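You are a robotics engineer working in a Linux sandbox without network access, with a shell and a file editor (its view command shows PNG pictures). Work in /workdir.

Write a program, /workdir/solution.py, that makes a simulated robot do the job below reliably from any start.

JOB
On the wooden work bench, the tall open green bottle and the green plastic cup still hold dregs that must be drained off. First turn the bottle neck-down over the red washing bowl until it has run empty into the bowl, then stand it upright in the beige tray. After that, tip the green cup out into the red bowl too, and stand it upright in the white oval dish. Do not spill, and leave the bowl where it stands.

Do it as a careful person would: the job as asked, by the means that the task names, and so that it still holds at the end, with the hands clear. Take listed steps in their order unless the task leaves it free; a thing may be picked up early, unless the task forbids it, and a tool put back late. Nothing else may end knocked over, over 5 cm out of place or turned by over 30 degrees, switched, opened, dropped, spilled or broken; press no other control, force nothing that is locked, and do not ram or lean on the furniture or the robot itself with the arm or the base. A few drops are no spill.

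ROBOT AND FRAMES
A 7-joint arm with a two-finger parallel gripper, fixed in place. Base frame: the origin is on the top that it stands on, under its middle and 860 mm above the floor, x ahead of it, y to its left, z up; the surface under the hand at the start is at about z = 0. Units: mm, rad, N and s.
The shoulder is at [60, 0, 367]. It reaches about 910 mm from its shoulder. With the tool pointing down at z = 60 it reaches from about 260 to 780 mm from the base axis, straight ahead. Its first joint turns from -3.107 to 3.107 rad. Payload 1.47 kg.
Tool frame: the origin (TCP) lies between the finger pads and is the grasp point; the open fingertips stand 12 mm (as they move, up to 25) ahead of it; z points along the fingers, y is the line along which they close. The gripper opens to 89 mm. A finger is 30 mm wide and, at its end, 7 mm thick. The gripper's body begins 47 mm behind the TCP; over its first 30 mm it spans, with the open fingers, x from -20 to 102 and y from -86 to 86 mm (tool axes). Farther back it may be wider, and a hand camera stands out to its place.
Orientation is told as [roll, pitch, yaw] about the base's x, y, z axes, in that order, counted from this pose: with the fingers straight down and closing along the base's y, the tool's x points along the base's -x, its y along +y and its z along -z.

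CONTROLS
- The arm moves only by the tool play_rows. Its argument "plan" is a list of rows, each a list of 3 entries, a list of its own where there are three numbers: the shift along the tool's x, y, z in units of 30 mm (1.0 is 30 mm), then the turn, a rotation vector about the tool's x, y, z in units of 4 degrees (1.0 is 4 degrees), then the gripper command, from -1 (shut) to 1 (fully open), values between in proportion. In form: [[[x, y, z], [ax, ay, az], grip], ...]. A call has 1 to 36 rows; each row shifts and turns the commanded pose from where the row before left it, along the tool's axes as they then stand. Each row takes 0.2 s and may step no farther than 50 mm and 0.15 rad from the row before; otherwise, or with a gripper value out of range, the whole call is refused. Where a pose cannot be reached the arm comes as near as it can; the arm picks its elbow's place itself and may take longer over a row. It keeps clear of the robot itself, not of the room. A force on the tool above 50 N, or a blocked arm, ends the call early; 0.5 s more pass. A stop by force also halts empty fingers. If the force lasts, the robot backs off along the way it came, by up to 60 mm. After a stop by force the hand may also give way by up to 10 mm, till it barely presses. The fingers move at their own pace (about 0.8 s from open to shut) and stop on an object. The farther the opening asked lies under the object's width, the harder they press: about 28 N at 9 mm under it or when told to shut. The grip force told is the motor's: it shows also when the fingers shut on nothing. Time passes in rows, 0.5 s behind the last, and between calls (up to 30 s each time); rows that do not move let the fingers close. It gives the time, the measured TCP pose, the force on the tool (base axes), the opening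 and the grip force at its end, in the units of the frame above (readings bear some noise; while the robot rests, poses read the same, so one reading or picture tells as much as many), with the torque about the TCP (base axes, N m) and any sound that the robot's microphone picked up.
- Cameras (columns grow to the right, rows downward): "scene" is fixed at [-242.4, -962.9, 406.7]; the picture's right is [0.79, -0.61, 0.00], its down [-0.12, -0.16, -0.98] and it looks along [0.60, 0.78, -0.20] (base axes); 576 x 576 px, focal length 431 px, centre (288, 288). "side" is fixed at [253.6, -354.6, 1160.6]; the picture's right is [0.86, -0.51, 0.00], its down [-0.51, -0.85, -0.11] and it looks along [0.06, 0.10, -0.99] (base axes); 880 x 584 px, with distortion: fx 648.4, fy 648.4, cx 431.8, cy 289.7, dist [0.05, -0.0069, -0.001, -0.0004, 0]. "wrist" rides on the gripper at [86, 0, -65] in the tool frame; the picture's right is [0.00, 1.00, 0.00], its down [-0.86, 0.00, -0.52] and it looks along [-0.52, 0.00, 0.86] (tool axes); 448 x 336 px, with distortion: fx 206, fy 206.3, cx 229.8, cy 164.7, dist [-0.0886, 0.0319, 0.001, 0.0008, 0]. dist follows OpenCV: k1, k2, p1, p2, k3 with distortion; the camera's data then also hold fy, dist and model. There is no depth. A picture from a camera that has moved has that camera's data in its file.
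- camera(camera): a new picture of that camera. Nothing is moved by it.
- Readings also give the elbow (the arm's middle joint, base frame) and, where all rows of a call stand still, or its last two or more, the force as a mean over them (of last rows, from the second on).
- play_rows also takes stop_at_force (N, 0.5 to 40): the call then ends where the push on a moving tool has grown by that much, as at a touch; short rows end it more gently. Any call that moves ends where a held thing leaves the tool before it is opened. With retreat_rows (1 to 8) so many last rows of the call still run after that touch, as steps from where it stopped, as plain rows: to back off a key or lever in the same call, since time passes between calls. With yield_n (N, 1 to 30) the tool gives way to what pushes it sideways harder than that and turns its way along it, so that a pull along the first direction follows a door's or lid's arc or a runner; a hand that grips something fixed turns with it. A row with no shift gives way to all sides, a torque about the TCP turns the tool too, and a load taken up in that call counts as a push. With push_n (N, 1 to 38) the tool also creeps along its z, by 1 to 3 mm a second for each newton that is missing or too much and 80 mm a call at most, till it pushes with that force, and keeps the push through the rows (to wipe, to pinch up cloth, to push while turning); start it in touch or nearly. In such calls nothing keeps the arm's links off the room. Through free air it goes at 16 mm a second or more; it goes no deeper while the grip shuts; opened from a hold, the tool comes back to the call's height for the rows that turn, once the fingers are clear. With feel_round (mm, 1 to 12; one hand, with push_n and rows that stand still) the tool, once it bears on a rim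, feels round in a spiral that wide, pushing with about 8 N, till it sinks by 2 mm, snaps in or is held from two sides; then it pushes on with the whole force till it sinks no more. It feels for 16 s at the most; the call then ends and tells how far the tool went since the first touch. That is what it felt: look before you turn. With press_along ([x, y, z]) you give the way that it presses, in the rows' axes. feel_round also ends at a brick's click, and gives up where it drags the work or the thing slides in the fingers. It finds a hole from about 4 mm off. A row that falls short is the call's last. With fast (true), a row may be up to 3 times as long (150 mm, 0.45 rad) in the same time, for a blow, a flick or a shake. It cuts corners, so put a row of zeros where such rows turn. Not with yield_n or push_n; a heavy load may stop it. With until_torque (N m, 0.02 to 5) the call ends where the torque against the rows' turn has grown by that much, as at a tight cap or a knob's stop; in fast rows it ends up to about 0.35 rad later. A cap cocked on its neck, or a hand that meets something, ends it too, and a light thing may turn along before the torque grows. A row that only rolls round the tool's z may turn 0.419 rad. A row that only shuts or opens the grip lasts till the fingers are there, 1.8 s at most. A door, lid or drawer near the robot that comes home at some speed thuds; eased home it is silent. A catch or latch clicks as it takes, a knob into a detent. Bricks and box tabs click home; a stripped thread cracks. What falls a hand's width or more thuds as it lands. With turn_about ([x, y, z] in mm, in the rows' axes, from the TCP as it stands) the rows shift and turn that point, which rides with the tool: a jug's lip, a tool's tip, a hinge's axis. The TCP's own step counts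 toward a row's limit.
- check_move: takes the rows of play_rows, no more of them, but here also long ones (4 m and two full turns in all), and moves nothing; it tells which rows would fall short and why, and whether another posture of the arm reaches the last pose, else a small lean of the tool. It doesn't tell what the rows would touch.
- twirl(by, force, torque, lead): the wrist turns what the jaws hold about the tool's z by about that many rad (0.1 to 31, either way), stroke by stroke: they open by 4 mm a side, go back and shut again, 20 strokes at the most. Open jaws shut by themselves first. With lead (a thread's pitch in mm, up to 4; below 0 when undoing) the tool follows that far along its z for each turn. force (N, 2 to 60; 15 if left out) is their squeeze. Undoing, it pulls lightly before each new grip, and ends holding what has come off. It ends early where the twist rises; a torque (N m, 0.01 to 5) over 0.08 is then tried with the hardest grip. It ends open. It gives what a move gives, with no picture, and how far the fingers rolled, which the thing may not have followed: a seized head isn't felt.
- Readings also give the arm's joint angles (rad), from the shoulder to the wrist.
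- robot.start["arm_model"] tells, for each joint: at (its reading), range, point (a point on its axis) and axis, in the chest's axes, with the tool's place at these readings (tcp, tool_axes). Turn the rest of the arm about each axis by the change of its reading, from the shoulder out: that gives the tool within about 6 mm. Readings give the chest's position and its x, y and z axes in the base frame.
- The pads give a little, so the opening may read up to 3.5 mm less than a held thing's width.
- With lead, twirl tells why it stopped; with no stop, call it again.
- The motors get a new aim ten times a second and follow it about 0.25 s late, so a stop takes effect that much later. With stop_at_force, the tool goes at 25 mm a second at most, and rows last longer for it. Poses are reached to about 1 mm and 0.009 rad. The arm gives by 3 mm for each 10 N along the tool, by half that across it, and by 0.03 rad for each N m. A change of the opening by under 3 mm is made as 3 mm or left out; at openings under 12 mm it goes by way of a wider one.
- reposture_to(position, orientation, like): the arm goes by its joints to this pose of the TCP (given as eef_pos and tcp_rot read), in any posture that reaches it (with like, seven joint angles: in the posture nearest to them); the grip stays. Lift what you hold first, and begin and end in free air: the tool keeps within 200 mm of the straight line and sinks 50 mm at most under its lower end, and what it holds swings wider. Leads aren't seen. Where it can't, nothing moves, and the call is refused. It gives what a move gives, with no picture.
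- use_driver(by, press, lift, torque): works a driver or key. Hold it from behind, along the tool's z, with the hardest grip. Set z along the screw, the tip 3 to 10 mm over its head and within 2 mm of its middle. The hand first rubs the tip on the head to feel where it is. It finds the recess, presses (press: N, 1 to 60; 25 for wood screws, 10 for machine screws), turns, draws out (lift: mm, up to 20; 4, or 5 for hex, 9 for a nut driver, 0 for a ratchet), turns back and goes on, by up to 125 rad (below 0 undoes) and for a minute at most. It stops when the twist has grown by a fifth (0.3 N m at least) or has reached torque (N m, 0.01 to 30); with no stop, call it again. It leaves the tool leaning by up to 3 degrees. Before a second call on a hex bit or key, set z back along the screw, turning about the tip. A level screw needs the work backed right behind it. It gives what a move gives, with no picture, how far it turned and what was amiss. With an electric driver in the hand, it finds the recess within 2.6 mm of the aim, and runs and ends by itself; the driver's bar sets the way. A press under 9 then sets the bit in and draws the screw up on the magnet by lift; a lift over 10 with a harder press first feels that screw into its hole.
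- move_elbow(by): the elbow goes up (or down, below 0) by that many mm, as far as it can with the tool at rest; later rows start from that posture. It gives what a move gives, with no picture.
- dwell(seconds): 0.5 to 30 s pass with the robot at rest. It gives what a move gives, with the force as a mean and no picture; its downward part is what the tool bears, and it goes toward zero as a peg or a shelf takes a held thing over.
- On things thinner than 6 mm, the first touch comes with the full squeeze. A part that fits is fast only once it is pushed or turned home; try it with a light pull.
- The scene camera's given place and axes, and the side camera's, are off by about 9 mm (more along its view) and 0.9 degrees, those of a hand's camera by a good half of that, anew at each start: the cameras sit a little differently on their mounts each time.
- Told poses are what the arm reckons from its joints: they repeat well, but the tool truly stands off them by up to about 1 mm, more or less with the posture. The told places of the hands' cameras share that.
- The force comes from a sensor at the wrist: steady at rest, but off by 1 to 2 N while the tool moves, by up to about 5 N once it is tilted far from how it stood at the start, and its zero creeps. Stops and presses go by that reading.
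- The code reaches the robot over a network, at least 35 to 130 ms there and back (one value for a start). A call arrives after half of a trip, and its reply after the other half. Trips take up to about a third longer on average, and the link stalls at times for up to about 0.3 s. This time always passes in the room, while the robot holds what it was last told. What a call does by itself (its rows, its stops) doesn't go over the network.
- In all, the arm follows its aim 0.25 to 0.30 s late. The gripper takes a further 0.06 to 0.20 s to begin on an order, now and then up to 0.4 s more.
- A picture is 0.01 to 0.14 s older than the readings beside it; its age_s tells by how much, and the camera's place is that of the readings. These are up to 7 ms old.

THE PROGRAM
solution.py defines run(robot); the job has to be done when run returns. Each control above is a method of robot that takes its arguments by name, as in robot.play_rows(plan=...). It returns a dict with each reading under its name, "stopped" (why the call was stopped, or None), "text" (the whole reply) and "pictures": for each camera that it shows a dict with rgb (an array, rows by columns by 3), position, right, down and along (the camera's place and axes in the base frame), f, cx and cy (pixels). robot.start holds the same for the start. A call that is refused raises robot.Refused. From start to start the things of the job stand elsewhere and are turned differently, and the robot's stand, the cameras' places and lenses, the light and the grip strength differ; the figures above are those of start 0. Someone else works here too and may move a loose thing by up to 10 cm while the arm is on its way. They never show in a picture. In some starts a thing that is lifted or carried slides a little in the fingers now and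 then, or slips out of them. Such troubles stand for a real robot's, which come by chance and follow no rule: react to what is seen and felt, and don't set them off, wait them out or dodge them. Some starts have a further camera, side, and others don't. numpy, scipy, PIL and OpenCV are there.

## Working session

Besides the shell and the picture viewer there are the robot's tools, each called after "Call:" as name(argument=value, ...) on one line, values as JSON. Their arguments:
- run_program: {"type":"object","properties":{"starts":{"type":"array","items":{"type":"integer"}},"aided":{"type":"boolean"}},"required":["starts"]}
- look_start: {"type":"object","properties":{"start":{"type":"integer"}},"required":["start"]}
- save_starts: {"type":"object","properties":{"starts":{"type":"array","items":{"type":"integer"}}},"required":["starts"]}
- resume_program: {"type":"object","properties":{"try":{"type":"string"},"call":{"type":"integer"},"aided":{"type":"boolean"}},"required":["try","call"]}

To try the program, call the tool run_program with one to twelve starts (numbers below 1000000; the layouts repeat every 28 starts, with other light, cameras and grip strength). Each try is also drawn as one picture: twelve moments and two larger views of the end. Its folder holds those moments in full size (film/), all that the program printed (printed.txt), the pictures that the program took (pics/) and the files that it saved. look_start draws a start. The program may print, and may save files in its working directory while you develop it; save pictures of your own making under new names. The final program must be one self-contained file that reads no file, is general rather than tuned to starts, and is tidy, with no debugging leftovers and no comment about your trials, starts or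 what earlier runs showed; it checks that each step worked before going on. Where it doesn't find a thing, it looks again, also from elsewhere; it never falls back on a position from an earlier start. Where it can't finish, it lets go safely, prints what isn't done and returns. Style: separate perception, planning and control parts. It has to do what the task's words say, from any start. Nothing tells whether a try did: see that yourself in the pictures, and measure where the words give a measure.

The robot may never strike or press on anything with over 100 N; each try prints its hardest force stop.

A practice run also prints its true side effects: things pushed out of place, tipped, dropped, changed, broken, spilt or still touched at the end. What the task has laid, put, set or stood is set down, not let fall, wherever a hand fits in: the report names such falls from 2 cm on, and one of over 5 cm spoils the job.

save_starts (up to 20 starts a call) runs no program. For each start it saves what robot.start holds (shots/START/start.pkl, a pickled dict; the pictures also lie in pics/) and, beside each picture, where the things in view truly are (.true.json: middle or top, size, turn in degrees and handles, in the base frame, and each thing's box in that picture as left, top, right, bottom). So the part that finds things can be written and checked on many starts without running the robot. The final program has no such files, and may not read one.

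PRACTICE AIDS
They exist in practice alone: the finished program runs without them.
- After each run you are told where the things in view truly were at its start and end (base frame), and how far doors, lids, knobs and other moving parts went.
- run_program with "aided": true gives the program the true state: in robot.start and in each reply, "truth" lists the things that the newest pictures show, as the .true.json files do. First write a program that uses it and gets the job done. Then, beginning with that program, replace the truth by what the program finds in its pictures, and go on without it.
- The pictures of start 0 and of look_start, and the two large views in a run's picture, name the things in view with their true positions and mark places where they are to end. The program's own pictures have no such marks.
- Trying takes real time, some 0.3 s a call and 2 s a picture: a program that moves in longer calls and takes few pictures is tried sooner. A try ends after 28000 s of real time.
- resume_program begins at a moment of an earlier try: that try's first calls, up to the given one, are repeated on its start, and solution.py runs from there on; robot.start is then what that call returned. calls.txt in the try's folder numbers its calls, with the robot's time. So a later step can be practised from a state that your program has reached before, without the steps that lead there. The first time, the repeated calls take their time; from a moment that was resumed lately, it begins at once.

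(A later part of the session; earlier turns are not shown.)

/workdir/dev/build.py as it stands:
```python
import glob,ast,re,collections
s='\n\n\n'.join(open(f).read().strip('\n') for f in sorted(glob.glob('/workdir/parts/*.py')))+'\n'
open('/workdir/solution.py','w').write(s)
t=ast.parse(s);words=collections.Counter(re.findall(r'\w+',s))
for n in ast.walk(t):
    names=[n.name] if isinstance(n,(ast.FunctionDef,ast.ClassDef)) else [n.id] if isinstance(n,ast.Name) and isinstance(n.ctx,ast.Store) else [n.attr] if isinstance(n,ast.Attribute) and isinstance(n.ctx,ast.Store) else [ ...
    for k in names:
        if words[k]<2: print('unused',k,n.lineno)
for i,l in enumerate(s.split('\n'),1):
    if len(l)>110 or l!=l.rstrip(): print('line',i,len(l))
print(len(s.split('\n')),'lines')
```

Call:
run_program(starts=[1020,1021,1022,1023,1024,1025,1027,1028,1029,1030,1031,1032], aided=false)

```text
start 1020: the program ran to its end; ended at 239 s after 149 calls; force stops 0; side effects: none; picture: runs/029_start1020/film.png
truly, at the start (base frame, mm): toilet cleaner bottle middle [577.0, -611.0, 132.0], turned 29.0 degrees; washing bowl middle [641.0, -377.0, 40.0], turned -141.0 degrees; welcome tray middle [414.0, -203.0, 18.0], turned -132.0 degrees; dosing cup middle [357.0, -435.0, 35.0], turned -150.0 degrees; soap dish middle [197.0, -306.0, 26.0], turned -138.0 degrees
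truly, at the end (base frame, mm): toilet cleaner bottle middle [414.0, -202.0, 136.0], turned 49.0 degrees; washing bowl middle [641.0, -377.0, 40.0], turned -141.0 degrees; welcome tray middle [414.0, -203.0, 18.0], turned -132.0 degrees; dosing cup middle [198.0, -307.0, 69.0], turned -50.0 degrees; soap dish middle [197.0, -306.0, 26.0], turned -138.0 degrees; tap aerator middle [283.0, -28.0, 6.0], turned -45.0 degrees
truly, parts that move: electric toothbrush on button slides from 0 (shut) to 3 (open) mm: -0 at the start, -0 to -0 on the way, -0 at the end; battery tester test button slides from 0 (shut) to 3 (open) mm: -0 at the start, -0 to -0 on the way, -0 at the end; battery charger charge button slides from 0 (shut) to 3 (open) mm: -0 at the start, -0 to -0 on the way, -0 at the end; ultraviolet steriliser start button slides from 0 (shut) to 3 (open) mm: -0 at the start, -0 to -0 on the way, -0 at the end; ultraviolet steriliser lid turns from 0 (shut) to 105 (open) degrees: -0 at the start, -0 to -0 on the way, -0 at the end; ultrasonic cleaner start button slides from 0 (shut) to 3 (open) mm: -0 at the start, -0 to -0 on the way, -0 at the end; bench batteries drawer slides from 0 (shut) to 370 (open) mm: 0 at the start, 0 to 0 on the way, 0 at the end; bench candles drawer slides from 0 (shut) to 370 (open) mm: 0 at the start, 0 to 0 on the way, 0 at the end

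start 1021: the program ran to its end; ended at 181 s after 112 calls; force stops 0; side effects: none; picture: runs/029_start1021/film.png
truly, at the start (base frame, mm): toilet cleaner bottle middle [345.0, 68.0, 132.0], turned -123.0 degrees; washing bowl middle [434.0, -155.0, 40.0], turned 9.0 degrees; welcome tray middle [695.0, -165.0, 18.0], turned -102.0 degrees; dosing cup middle [682.0, 49.0, 35.0], turned -132.0 degrees; soap dish middle [828.0, 41.0, 26.0], turned 173.0 degrees; white toothbrush head middle [220.0, -218.0, 185.0], turned 180.0 degrees; electric toothbrush on button middle [220.0, -206.0, 115.0], slid to -0.0 (shut 0.0, open 3.0)
truly, at the end (base frame, mm): toilet cleaner bottle middle [696.0, -168.0, 136.0], turned -59.0 degrees; washing bowl middle [434.0, -155.0, 40.0], turned 9.0 degrees; welcome tray middle [695.0, -165.0, 18.0], turned -102.0 degrees; dosing cup middle [828.0, 42.0, 69.0], turned -157.0 degrees; soap dish middle [828.0, 41.0, 26.0], turned 172.0 degrees; tap aerator middle [880.0, -180.0, 6.0], turned 180.0 degrees; reading glasses middle [1000.0, -200.0, 7.0], turned -172.0 degrees; bench batteries drawer middle [955.0, -54.0, -140.0], slid to 0.0 (shut 0.0, open 370.0); descaler tablet middle [910.0, -265.0, 6.0], turned 180.0 degrees; descaler tablet middle [865.0, -280.0, 6.0], turned -130.0 degrees
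truly, parts that move: electric toothbrush on button slides from 0 (shut) to 3 (open) mm: -0 at the start, -0 to -0 on the way, -0 at the end; battery tester test button slides from 0 (shut) to 3 (open) mm: -0 at the start, -0 to -0 on the way, -0 at the end; battery charger charge button slides from 0 (shut) to 3 (open) mm: -0 at the start, -0 to -0 on the way, -0 at the end; ultraviolet steriliser start button slides from 0 (shut) to 3 (open) mm: -0 at the start, -0 to -0 on the way, -0 at the end; ultraviolet steriliser lid turns from 0 (shut) to 105 (open) degrees: -0 at the start, -0 to -0 on the way, -0 at the end; ultrasonic cleaner start button slides from 0 (shut) to 3 (open) mm: -0 at the start, -0 to -0 on the way, -0 at the end; bench batteries drawer slides from 0 (shut) to 370 (open) mm: 0 at the start, 0 to 0 on the way, 0 at the end; bench candles drawer slides from 0 (shut) to 370 (open) mm: 0 at the start, 0 to 0 on the way, 0 at the end

start 1022: the program ran to its end; ended at 184 s after 115 calls; force stops 0; side effects: none; picture: runs/029_start1022/film.png
truly, at the start (base frame, mm): toilet cleaner bottle middle [862.0, -66.0, 132.0], turned 162.0 degrees; washing bowl middle [631.0, 153.0, 40.0], turned 177.0 degrees; welcome tray middle [325.0, 158.0, 18.0], turned 96.0 degrees; dosing cup middle [713.0, -70.0, 35.0], turned 127.0 degrees; soap dish middle [336.0, -83.0, 26.0], turned -33.0 degrees
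truly, at the end (base frame, mm): toilet cleaner bottle middle [324.0, 160.0, 136.0], turned -83.0 degrees; washing bowl middle [631.0, 153.0, 40.0], turned 177.0 degrees; welcome tray middle [325.0, 158.0, 18.0], turned 96.0 degrees; dosing cup middle [337.0, -84.0, 69.0], turned 160.0 degrees; soap dish middle [336.0, -83.0, 26.0], turned -33.0 degrees; tap aerator middle [170.0, 130.0, 6.0], turned 0.0 degrees
truly, parts that move: electric toothbrush on button slides from 0 (shut) to 3 (open) mm: -0 at the start, -0 to -0 on the way, -0 at the end; battery tester test button slides from 0 (shut) to 3 (open) mm: -0 at the start, -0 to -0 on the way, -0 at the end; label printer switch turns from 0 (shut) to 14 (open) degrees: -0 at the start, -0 to -0 on the way, -0 at the end; guest soap box flap turns from 0 (shut) to 150 (open) degrees: -0 at the start, -0 to -0 on the way, -0 at the end; battery charger charge button slides from 0 (shut) to 3 (open) mm: -0 at the start, -0 to -0 on the way, -0 at the end; ultraviolet steriliser start button slides from 0 (shut) to 3 (open) mm: -0 at the start, -0 to -0 on the way, -0 at the end; ultraviolet steriliser lid turns from 0 (shut) to 105 (open) degrees: -0 at the start, -0 to -0 on the way, -0 at the end; ultrasonic cleaner start button slides from 0 (shut) to 3 (open) mm: -0 at the start, -0 to -0 on the way, -0 at the end

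start 1023: the program ran to its end; ended at 180 s after 113 calls; force stops 0; side effects: none; picture: runs/029_start1023/film.png
truly, at the start (base frame, mm): toilet cleaner bottle middle [239.0, 297.0, 132.0], turned -138.0 degrees; washing bowl middle [410.0, 184.0, 40.0], turned -135.0 degrees; welcome tray middle [626.0, 365.0, 18.0], turned -72.0 degrees; dosing cup middle [286.0, 414.0, 35.0], turned 60.0 degrees; soap dish middle [433.0, 555.0, 26.0], turned -146.0 degrees; white toothbrush head middle [310.0, 2.0, 185.0], turned -135.0 degrees; electric toothbrush on button middle [301.0, 10.0, 115.0], slid to -0.0 (shut 0.0, open 3.0)
truly, at the end (base frame, mm): toilet cleaner bottle middle [632.0, 363.0, 136.0], turned -35.0 degrees; washing bowl middle [410.0, 184.0, 40.0], turned -135.0 degrees; welcome tray middle [626.0, 365.0, 18.0], turned -72.0 degrees; dosing cup middle [435.0, 556.0, 69.0], turned 69.0 degrees; soap dish middle [433.0, 555.0, 26.0], turned -146.0 degrees; tap aerator middle [749.0, 495.0, 6.0], turned -135.0 degrees
truly, parts that move: electric toothbrush on button slides from 0 (shut) to 3 (open) mm: -0 at the start, -0 to -0 on the way, -0 at the end; battery tester test button slides from 0 (shut) to 3 (open) mm: -0 at the start, -0 to -0 on the way, -0 at the end; battery charger charge button slides from 0 (shut) to 3 (open) mm: -0 at the start, -0 to -0 on the way, -0 at the end; ultraviolet steriliser start button slides from 0 (shut) to 3 (open) mm: -0 at the start, -0 to -0 on the way, -0 at the end; ultraviolet steriliser lid turns from 0 (shut) to 105 (open) degrees: -0 at the start, -0 to -0 on the way, -0 at the end; ultrasonic cleaner start button slides from 0 (shut) to 3 (open) mm: -0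 at the start, -0 to -0 on the way, -0 at the end; bench batteries drawer slides from 0 (shut) to 370 (open) mm: 0 at the start, 0 to 0 on the way, 0 at the end

start 1024: the program ran to its end; ended at 181 s after 116 calls; force stops 0; side effects: none; picture: runs/029_start1024/film.png
truly, at the start (base frame, mm): toilet cleaner bottle middle [221.0, 290.0, 132.0], turned 48.0 degrees; washing bowl middle [438.0, 221.0, 40.0], turned -126.0 degrees; welcome tray middle [677.0, 369.0, 18.0], turned -36.0 degrees; dosing cup middle [328.0, 406.0, 35.0], turned 28.0 degrees; soap dish middle [470.0, 541.0, 26.0], turned 89.0 degrees; white toothbrush head middle [310.0, 2.0, 185.0], turned -135.0 degrees
truly, at the end (base frame, mm): toilet cleaner bottle middle [676.0, 372.0, 136.0], turned 145.0 degrees; washing bowl middle [438.0, 221.0, 40.0], turned -126.0 degrees; welcome tray middle [677.0, 369.0, 18.0], turned -36.0 degrees; dosing cup middle [470.0, 543.0, 69.0], turned 67.0 degrees; soap dish middle [470.0, 541.0, 26.0], turned 89.0 degrees; tap aerator middle [749.0, 495.0, 6.0], turned -135.0 degrees
truly, parts that move: electric toothbrush on button slides from 0 (shut) to 3 (open) mm: -0 at the start, -0 to -0 on the way, -0 at the end; battery tester test button slides from 0 (shut) to 3 (open) mm: -0 at the start, -0 to -0 on the way, -0 at the end; battery charger charge button slides from 0 (shut) to 3 (open) mm: -0 at the start, -0 to -0 on the way, -0 at the end; ultraviolet steriliser start button slides from 0 (shut) to 3 (open) mm: -0 at the start, -0 to -0 on the way, -0 at the end; ultraviolet steriliser lid turns from 0 (shut) to 105 (open) degrees: -0 at the start, -0 to -0 on the way, -0 at the end; ultrasonic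 cleaner start button slides from 0 (shut) to 3 (open) mm: -0 at the start, -0 to -0 on the way, -0 at the end; bench batteries drawer slides from 0 (shut) to 370 (open) mm: 0 at the start, 0 to 0 on the way, 0 at the end

start 1025: the program ran to its end; ended at 182 s after 117 calls; force stops 0; side effects: none; picture: runs/029_start1025/film.png
truly, at the start (base frame, mm): toilet cleaner bottle middle [215.0, -26.0, 132.0], turned -138.0 degrees; washing bowl middle [438.0, -160.0, 40.0], turned 75.0 degrees; welcome tray middle [698.0, -167.0, 18.0], turned 108.0 degrees; dosing cup middle [521.0, 52.0, 35.0], turned 130.0 degrees; soap dish middle [893.0, 14.0, 26.0], turned 114.0 degrees; white toothbrush head middle [220.0, -218.0, 185.0], turned 180.0 degrees; electric toothbrush on button middle [220.0, -206.0, 115.0], slid to -0.0 (shut 0.0, open 3.0)
truly, at the end (base frame, mm): toilet cleaner bottle middle [697.0, -165.0, 136.0], turned -60.0 degrees; washing bowl middle [438.0, -160.0, 40.0], turned 75.0 degrees; welcome tray middle [698.0, -167.0, 18.0], turned 108.0 degrees; dosing cup middle [893.0, 13.0, 69.0], turned -132.0 degrees; soap dish middle [893.0, 14.0, 26.0], turned 114.0 degrees; tap aerator middle [880.0, -180.0, 6.0], turned 180.0 degrees; reading glasses middle [1000.0, -200.0, 7.0], turned -172.0 degrees; descaler tablet middle [910.0, -265.0, 6.0], turned 180.0 degrees; descaler tablet middle [865.0, -280.0, 6.0], turned -130.0 degrees; bench batteries drawer middle [955.0, -54.0, -140.0], slid to 0.0 (shut 0.0, open 370.0); ultrasonic cleaner start button middle [980.0, -380.0, 109.0], slid to -0.0 (shut 0.0, open 3.0); bangle middle [1140.0, -200.0, 5.0], turned 180.0 degrees
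truly, parts that move: electric toothbrush on button slides from 0 (shut) to 3 (open) mm: -0 at the start, -0 to -0 on the way, -0 at the end; battery tester test button slides from 0 (shut) to 3 (open) mm: -0 at the start, -0 to -0 on the way, -0 at the end; battery charger charge button slides from 0 (shut) to 3 (open) mm: -0 at the start, -0 to -0 on the way, -0 at the end; ultraviolet steriliser start button slides from 0 (shut) to 3 (open) mm: -0 at the start, -0 to -0 on the way, -0 at the end; ultraviolet steriliser lid turns from 0 (shut) to 105 (open) degrees: -0 at the start, -0 to -0 on the way, -0 at the end; ultrasonic cleaner start button slides from 0 (shut) to 3 (open) mm: -0 at the start, -0 to -0 on the way, -0 at the end; bench batteries drawer slides from 0 (shut) to 370 (open) mm: 0 at the start, 0 to 0 on the way, 0 at the end; bench candles drawer slides from 0 (shut) to 370 (open) mm: 0 at the start, 0 to 0 on the way, 0 at the end

start 1027: the program ran to its end; ended at 190 s after 120 calls; force stops 0; side effects: none; picture: runs/029_start1027/film.png
truly, at the start (base frame, mm): toilet cleaner bottle middle [255.0, 356.0, 132.0], turned 97.0 degrees; washing bowl middle [401.0, 144.0, 40.0], turned -51.0 degrees; welcome tray middle [620.0, 285.0, 18.0], turned 44.0 degrees; dosing cup middle [375.0, 406.0, 35.0], turned 76.0 degrees; soap dish middle [573.0, 617.0, 26.0], turned -10.0 degrees; white toothbrush head middle [310.0, 2.0, 185.0], turned -135.0 degrees; guest shower gel bottle middle [623.0, -101.0, 509.0], turned -139.0 degrees; guest shower gel bottle middle [653.0, -72.0, 509.0], turned -132.0 degrees; guest conditioner bottle middle [515.0, -213.0, 509.0], turned -133.0 degrees; guest shower gel cap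 middle [623.0, -101.0, 544.0], turned -139.0 degrees; guest shower gel cap middle [653.0, -72.0, 544.0], turned -132.0 degrees; electric toothbrush on button middle [301.0, 10.0, 115.0], slid to -0.0 (shut 0.0, open 3.0); guest body lotion bottle middle [463.0, -267.0, 509.0], turned -129.0 degrees; guest shampoo bottle middle [707.0, -21.0, 509.0], turned -136.0 degrees; guest body lotion cap middle [463.0, -267.0, 544.0], turned -129.0 degrees; guest shampoo cap middle [707.0, -21.0, 544.0], turned -136.0 degrees
truly, at the end (base frame, mm): toilet cleaner bottle middle [610.0, 291.0, 136.0], turned 140.0 degrees; washing bowl middle [401.0, 144.0, 40.0], turned -51.0 degrees; welcome tray middle [620.0, 285.0, 18.0], turned 44.0 degrees; dosing cup middle [572.0, 617.0, 69.0], turned 124.0 degrees; soap dish middle [573.0, 617.0, 26.0], turned -10.0 degrees; tap aerator middle [750.0, 495.0, 6.0], turned -135.0 degrees; descaler tablet middle [810.0, 414.0, 6.0], turned -85.0 degrees; descaler tablet middle [831.0, 456.0, 6.0], turned -135.0 degrees; reading glasses middle [849.0, 566.0, 7.0], turned -127.0 degrees; bench batteries drawer middle [713.0, 637.0, -140.0], slid to 0.0 (shut 0.0, open 370.0)
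truly, parts that move: electric toothbrush on button slides from 0 (shut) to 3 (open) mm: -0 at the start, -0 to -0 on the way, -0 at the end; battery tester test button slides from 0 (shut) to 3 (open) mm: -0 at the start, -0 to -0 on the way, -0 at the end; battery charger charge button slides from 0 (shut) to 3 (open) mm: -0 at the start, -0 to -0 on the way, -0 at the end; ultraviolet steriliser start button slides from 0 (shut) to 3 (open) mm: -0 at the start, -0 to -0 on the way, -0 at the end; ultraviolet steriliser lid turns from 0 (shut) to 105 (open) degrees: -0 at the start, -0 to -0 on the way, -0 at the end; ultrasonic cleaner start button slides from 0 (shut) to 3 (open) mm: -0 at the start, -0 to -0 on the way, -0 at the end; bench batteries drawer slides from 0 (shut) to 370 (open) mm: 0 at the start, 0 to 0 on the way, 0 at the end; bench candles drawer slides from 0 (shut) to 370 (open) mm: 0 at the start, 0 to 0 on the way, 0 at the end

start 1028: the program ran to its end; ended at 238 s after 151 calls; force stops 0; side effects: none; picture: runs/029_start1028/film.png
truly, at the start (base frame, mm): toilet cleaner bottle middle [548.0, -660.0, 132.0], turned 54.0 degrees; washing bowl middle [622.0, -398.0, 40.0], turned 132.0 degrees; welcome tray middle [429.0, -140.0, 18.0], turned -154.0 degrees; dosing cup middle [347.0, -400.0, 35.0], turned -1.0 degrees; soap dish middle [224.0, -277.0, 26.0], turned -95.0 degrees
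truly, at the end (base frame, mm): toilet cleaner bottle middle [427.0, -141.0, 136.0], turned -127.0 degrees; washing bowl middle [622.0, -398.0, 40.0], turned 132.0 degrees; welcome tray middle [429.0, -140.0, 18.0], turned -154.0 degrees; dosing cup middle [223.0, -277.0, 68.0], turned -38.0 degrees; soap dish middle [223.0, -277.0, 26.0], turned -95.0 degrees; tap aerator middle [283.0, -28.0, 6.0], turned -45.0 degrees; bench batteries drawer middle [140.0, -65.0, -140.0], slid to 0.0 (shut 0.0, open 370.0); reading glasses middle [212.0, 71.0, 7.0], turned -37.0 degrees; descaler tablet middle [322.0, 53.0, 6.0], turned -45.0 degrees; descaler tablet middle [364.0, 32.0, 6.0], turned 5.0 degrees
truly, parts that move: electric toothbrush on button slides from 0 (shut) to 3 (open) mm: -0 at the start, -0 to -0 on the way, -0 at the end; battery tester test button slides from 0 (shut) to 3 (open) mm: -0 at the start, -0 to -0 on the way, -0 at the end; battery charger charge button slides from 0 (shut) to 3 (open) mm: -0 at the start, -0 to -0 on the way, -0 at the end; ultraviolet steriliser start button slides from 0 (shut) to 3 (open) mm: -0 at the start, -0 to -0 on the way, -0 at the end; ultraviolet steriliser lid turns from 0 (shut) to 105 (open) degrees: -0 at the start, -0 to -0 on the way, -0 at the end; ultrasonic cleaner start button slides from 0 (shut) to 3 (open) mm: -0 at the start, -0 to -0 on the way, -0 at the end; bench batteries drawer slides from 0 (shut) to 370 (open) mm: 0 at the start, 0 to 0 on the way, 0 at the end; bench candles drawer slides from 0 (shut) to 370 (open) mm: 0 at the start, 0 to 0 on the way, 0 at the end

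start 1029: the program ran to its end; ended at 190 s after 117 calls; force stops 0; side effects: none; picture: runs/029_start1029/film.png
truly, at the start (base frame, mm): toilet cleaner bottle middle [213.0, 327.0, 132.0], turned -4.0 degrees; washing bowl middle [383.0, 158.0, 40.0], turned -40.0 degrees; welcome tray middle [615.0, 361.0, 18.0], turned -135.0 degrees; dosing cup middle [398.0, 467.0, 35.0], turned -61.0 degrees; soap dish middle [583.0, 530.0, 26.0], turned -145.0 degrees; white toothbrush head middle [310.0, 2.0, 185.0], turned -135.0 degrees; guest shampoo bottle middle [735.0, 7.0, 509.0], turned -130.0 degrees; guest shampoo bottle middle [763.0, 37.0, 509.0], turned -128.0 degrees
truly, at the end (base frame, mm): toilet cleaner bottle middle [617.0, 360.0, 136.0], turned -18.0 degrees; washing bowl middle [383.0, 158.0, 40.0], turned -40.0 degrees; welcome tray middle [615.0, 361.0, 18.0], turned -135.0 degrees; dosing cup middle [582.0, 530.0, 68.0], turned -88.0 degrees; soap dish middle [583.0, 530.0, 26.0], turned -145.0 degrees; tap aerator middle [749.0, 495.0, 6.0], turned -135.0 degrees; descaler tablet middle [810.0, 414.0, 6.0], turned -85.0 degrees; descaler tablet middle [831.0, 456.0, 6.0], turned -135.0 degrees; reading glasses middle [848.0, 566.0, 7.0], turned -127.0 degrees; bench batteries drawer middle [713.0, 638.0, -140.0], slid to 0.0 (shut 0.0, open 370.0); ultraviolet steriliser start button middle [738.0, 209.0, 46.0], slid to -0.0 (shut 0.0, open 3.0)
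truly, parts that move: electric toothbrush on button slides from 0 (shut) to 3 (open) mm: -0 at the start, -0 to -0 on the way, -0 at the end; battery tester test button slides from 0 (shut) to 3 (open) mm: -0 at the start, -0 to -0 on the way, -0 at the end; battery charger charge button slides from 0 (shut) to 3 (open) mm: -0 at the start, -0 to -0 on the way, -0 at the end; ultraviolet steriliser start button slides from 0 (shut) to 3 (open) mm: -0 at the start, -0 to -0 on the way, -0 at the end; ultraviolet steriliser lid turns from 0 (shut) to 105 (open) degrees: -0 at the start, -0 to -0 on the way, -0 at the end; ultrasonic cleaner start button slides from 0 (shut) to 3 (open) mm: -0 at the start, -0 to -0 on the way, -0 at the end; tape drawer slides from 0 (shut) to 110 (open) mm: 0 at the start, 0 to 0 on the way, 0 at the end; bench batteries drawer slides from 0 (shut) to 370 (open) mm: 0 at the start, 0 to 0 on the way, 0 at the end

start 1030: the program ran to its end; ended at 201 s after 120 calls; force stops 0; side effects: none; picture: runs/029_start1030/film.png
truly, at the start (base frame, mm): toilet cleaner bottle middle [835.0, -79.0, 132.0], turned -38.0 degrees; washing bowl middle [711.0, 167.0, 40.0], turned -170.0 degrees; welcome tray middle [438.0, 168.0, 18.0], turned 178.0 degrees; dosing cup middle [485.0, 12.0, 35.0], turned 67.0 degrees; soap dish middle [342.0, 11.0, 26.0], turned -6.0 degrees; tap aerator middle [220.0, 180.0, 6.0], turned 0.0 degrees; ultraviolet steriliser start button middle [430.0, 374.0, 46.0], slid to -0.0 (shut 0.0, open 3.0); descaler tablet middle [235.0, 280.0, 6.0], turned 50.0 degrees; descaler tablet middle [190.0, 265.0, 6.0], turned 0.0 degrees; ultrasonic cleaner start button middle [120.0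, 380.0, 109.0], slid to -0.0 (shut 0.0, open 3.0)
truly, at the end (base frame, mm): toilet cleaner bottle middle [438.0, 168.0, 136.0], turned 82.0 degrees; washing bowl middle [711.0, 167.0, 40.0], turned -170.0 degrees; welcome tray middle [438.0, 168.0, 18.0], turned 179.0 degrees; dosing cup middle [343.0, 10.0, 69.0], turned 19.0 degrees; soap dish middle [342.0, 10.0, 26.0], turned -5.0 degrees; tap aerator middle [220.0, 180.0, 6.0], turned 0.0 degrees; descaler tablet middle [235.0, 280.0, 6.0], turned 50.0 degrees; reading glasses middle [100.0, 200.0, 7.0], turned 8.0 degrees; descaler tablet middle [190.0, 265.0, 6.0], turned 0.0 degrees; bench batteries drawer middle [145.0, 54.0, -140.0], slid to 0.0 (shut 0.0, open 370.0)
truly, parts that move: ultraviolet steriliser start button slides from 0 (shut) to 3 (open) mm: -0 at the start, -0 to -0 on the way, -0 at the end; ultrasonic cleaner start button slides from 0 (shut) to 3 (open) mm: -0 at the start, -0 to -0 on the way, -0 at the end; electric toothbrush on button slides from 0 (shut) to 3 (open) mm: -0 at the start, -0 to -0 on the way, -0 at the end; battery tester test button slides from 0 (shut) to 3 (open) mm: -0 at the start, -0 to -0 on the way, -0 at the end; battery charger charge button slides from 0 (shut) to 3 (open) mm: -0 at the start, -0 to -0 on the way, -0 at the end; ultraviolet steriliser lid turns from 0 (shut) to 105 (open) degrees: -0 at the start, -0 to -0 on the way, -0 at the end; bench batteries drawer slides from 0 (shut) to 370 (open) mm: 0 at the start, 0 to 0 on the way, 0 at the end; bench candles drawer slides from 0 (shut) to 370 (open) mm: 0 at the start, 0 to 0 on the way, 0 at the end

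start 1031: the program ran to its end; ended at 186 s after 116 calls; force stops 0; side effects: none; picture: runs/029_start1031/film.png
truly, at the start (base frame, mm): toilet cleaner bottle middle [849.0, -40.0, 132.0], turned 19.0 degrees; washing bowl middle [680.0, 160.0, 40.0], turned 0.0 degrees; welcome tray middle [391.0, 138.0, 18.0], turned -25.0 degrees; dosing cup middle [647.0, -92.0, 35.0], turned -3.0 degrees; soap dish middle [282.0, -61.0, 26.0], turned -159.0 degrees; thread tape reel middle [316.0, 550.0, 356.0], turned 0.0 degrees; guest shampoo bottle middle [535.0, 513.0, 509.0], turned 7.0 degrees; tape drawer middle [343.0, 588.0, 365.0], slid to 0.0 (shut 0.0, open 110.0); washer seals drawer middle [343.0, 588.0, 440.0], slid to 0.0 (shut 0.0, open 110.0); brass nipple middle [202.0, 551.0, 363.0], turned 2.0 degrees; guest shampoo cap middle [535.0, 513.0, 544.0], turned 7.0 degrees; ultraviolet steriliser start button middle [430.0, 374.0, 46.0], slid to -0.0 (shut 0.0, open 3.0); guest shampoo bottle middle [575.0, 514.0, 509.0], turned 5.0 degrees; guest shampoo bottle middle [536.0, 554.0, 509.0], turned 7.0 degrees; mat suckers drawer middle [343.0, 588.0, 515.0], slid to 0.0 (shut 0.0, open 110.0); nipples drawer middle [228.0, 588.0, 365.0], slid to 0.0 (shut 0.0, open 110.0)
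truly, at the end (base frame, mm): toilet cleaner bottle middle [392.0, 136.0, 136.0], turned 121.0 degrees; washing bowl middle [680.0, 160.0, 40.0], turned 0.0 degrees; welcome tray middle [391.0, 138.0, 18.0], turned -25.0 degrees; dosing cup middle [281.0, -63.0, 69.0], turned 32.0 degrees; soap dish middle [282.0, -61.0, 26.0], turned -159.0 degrees; tap aerator middle [220.0, 180.0, 6.0], turned 0.0 degrees; bench batteries drawer middle [145.0, 54.0, -140.0], slid to 0.0 (shut 0.0, open 370.0); reading glasses middle [100.0, 200.0, 7.0], turned 8.0 degrees
truly, parts that move: tape drawer slides from 0 (shut) to 110 (open) mm: 0 at the start, 0 to 0 on the way, 0 at the end; washer seals drawer slides from 0 (shut) to 110 (open) mm: 0 at the start, 0 to 0 on the way, 0 at the end; ultraviolet steriliser start button slides from 0 (shut) to 3 (open) mm: -0 at the start, -0 to -0 on the way, -0 at the end; mat suckers drawer slides from 0 (shut) to 110 (open) mm: 0 at the start, 0 to 0 on the way, 0 at the end; nipples drawer slides from 0 (shut) to 110 (open) mm: 0 at the start, 0 to 0 on the way, 0 at the end; electric toothbrush on button slides from 0 (shut) to 3 (open) mm: -0 at the start, -0 to -0 on the way, -0 at the end; battery tester test button slides from 0 (shut) to 3 (open) mm: -0 at the start, -0 to -0 on the way, -0 at the end; battery charger charge button slides from 0 (shut) to 3 (open) mm: -0 at the start, -0 to -0 on the way, -0 at the end

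start 1032: the program ran to its end; ended at 202 s after 127 calls; force stops 0; side effects: none; picture: runs/029_start1032/film.png
truly, at the start (base frame, mm): toilet cleaner bottle middle [436.0, -500.0, 132.0], turned 123.0 degrees; washing bowl middle [615.0, -341.0, 40.0], turned 59.0 degrees; welcome tray middle [467.0, -150.0, 18.0], turned -129.0 degrees; dosing cup middle [298.0, -423.0, 35.0], turned -57.0 degrees; soap dish middle [243.0, -283.0, 26.0], turned 22.0 degrees; hose washer middle [612.0, 163.0, 426.0], turned -49.0 degrees; thread tape reel middle [613.0, 166.0, 356.0], turned -45.0 degrees; tape drawer middle [658.0, 174.0, 365.0], slid to 0.0 (shut 0.0, open 110.0); thread tape reel middle [640.0, 190.0, 356.0], turned -51.0 degrees; washer seals drawer middle [658.0, 174.0, 440.0], slid to 0.0 (shut 0.0, open 110.0); guest shampoo bottle middle [741.0, -15.0, 509.0], turned -38.0 degrees; brass nipple middle [533.0, 247.0, 363.0], turned -43.0 degrees; mat suckers drawer middle [658.0, 174.0, 515.0], slid to 0.0 (shut 0.0, open 110.0); guest shampoo cap middle [741.0, -15.0, 544.0], turned -38.0 degrees; nipples drawer middle [576.0, 255.0, 365.0], slid to 0.0 (shut 0.0, open 110.0); guest shampoo bottle middle [771.0, -43.0, 509.0], turned -40.0 degrees
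truly, at the end (base frame, mm): toilet cleaner bottle middle [467.0, -149.0, 136.0], turned -100.0 degrees; washing bowl middle [615.0, -341.0, 40.0], turned 59.0 degrees; welcome tray middle [467.0, -150.0, 18.0], turned -129.0 degrees; dosing cup middle [246.0, -286.0, 69.0], turned 0.0 degrees; soap dish middle [244.0, -283.0, 26.0], turned 22.0 degrees; tap aerator middle [283.0, -28.0, 6.0], turned -45.0 degrees; descaler tablet middle [364.0, 32.0, 6.0], turned 5.0 degrees
truly, parts that move: tape drawer slides from 0 (shut) to 110 (open) mm: 0 at the start, 0 to 0 on the way, 0 at the end; washer seals drawer slides from 0 (shut) to 110 (open) mm: 0 at the start, 0 to 0 on the way, 0 at the end; mat suckers drawer slides from 0 (shut) to 110 (open) mm: 0 at the start, 0 to 0 on the way, 0 at the end; nipples drawer slides from 0 (shut) to 110 (open) mm: 0 at the start, 0 to 0 on the way, 0 at the end; electric toothbrush on button slides from 0 (shut) to 3 (open) mm: -0 at the start, -0 to -0 on the way, -0 at the end; battery tester test button slides from 0 (shut) to 3 (open) mm: -0 at the start, -0 to -0 on the way, -0 at the end; battery charger charge button slides from 0 (shut) to 3 (open) mm: -0 at the start, -0 to -0 on the way, -0 at the end; ultraviolet steriliser start button slides from 0 (shut) to 3 (open) mm: -0 at the start, -0 to -0 on the way, -0 at the end
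```

```bash
cd /workdir && cp solution.py /tmp/sol_before.py && python3 dev/build.py && cmp solution.py /tmp/sol_before.py && echo same; wc -l solution.py; ls runs | tail -15
```

```text
unused __len__ 1213
1859 lines
same
1858 solution.py
027_start1012
027_start1017
028_start1017
029_start1020
029_start1021
029_start1022
029_start1023
029_start1024
029_start1025
029_start1027
029_start1028
029_start1029
029_start1030
029_start1031
029_start1032
```

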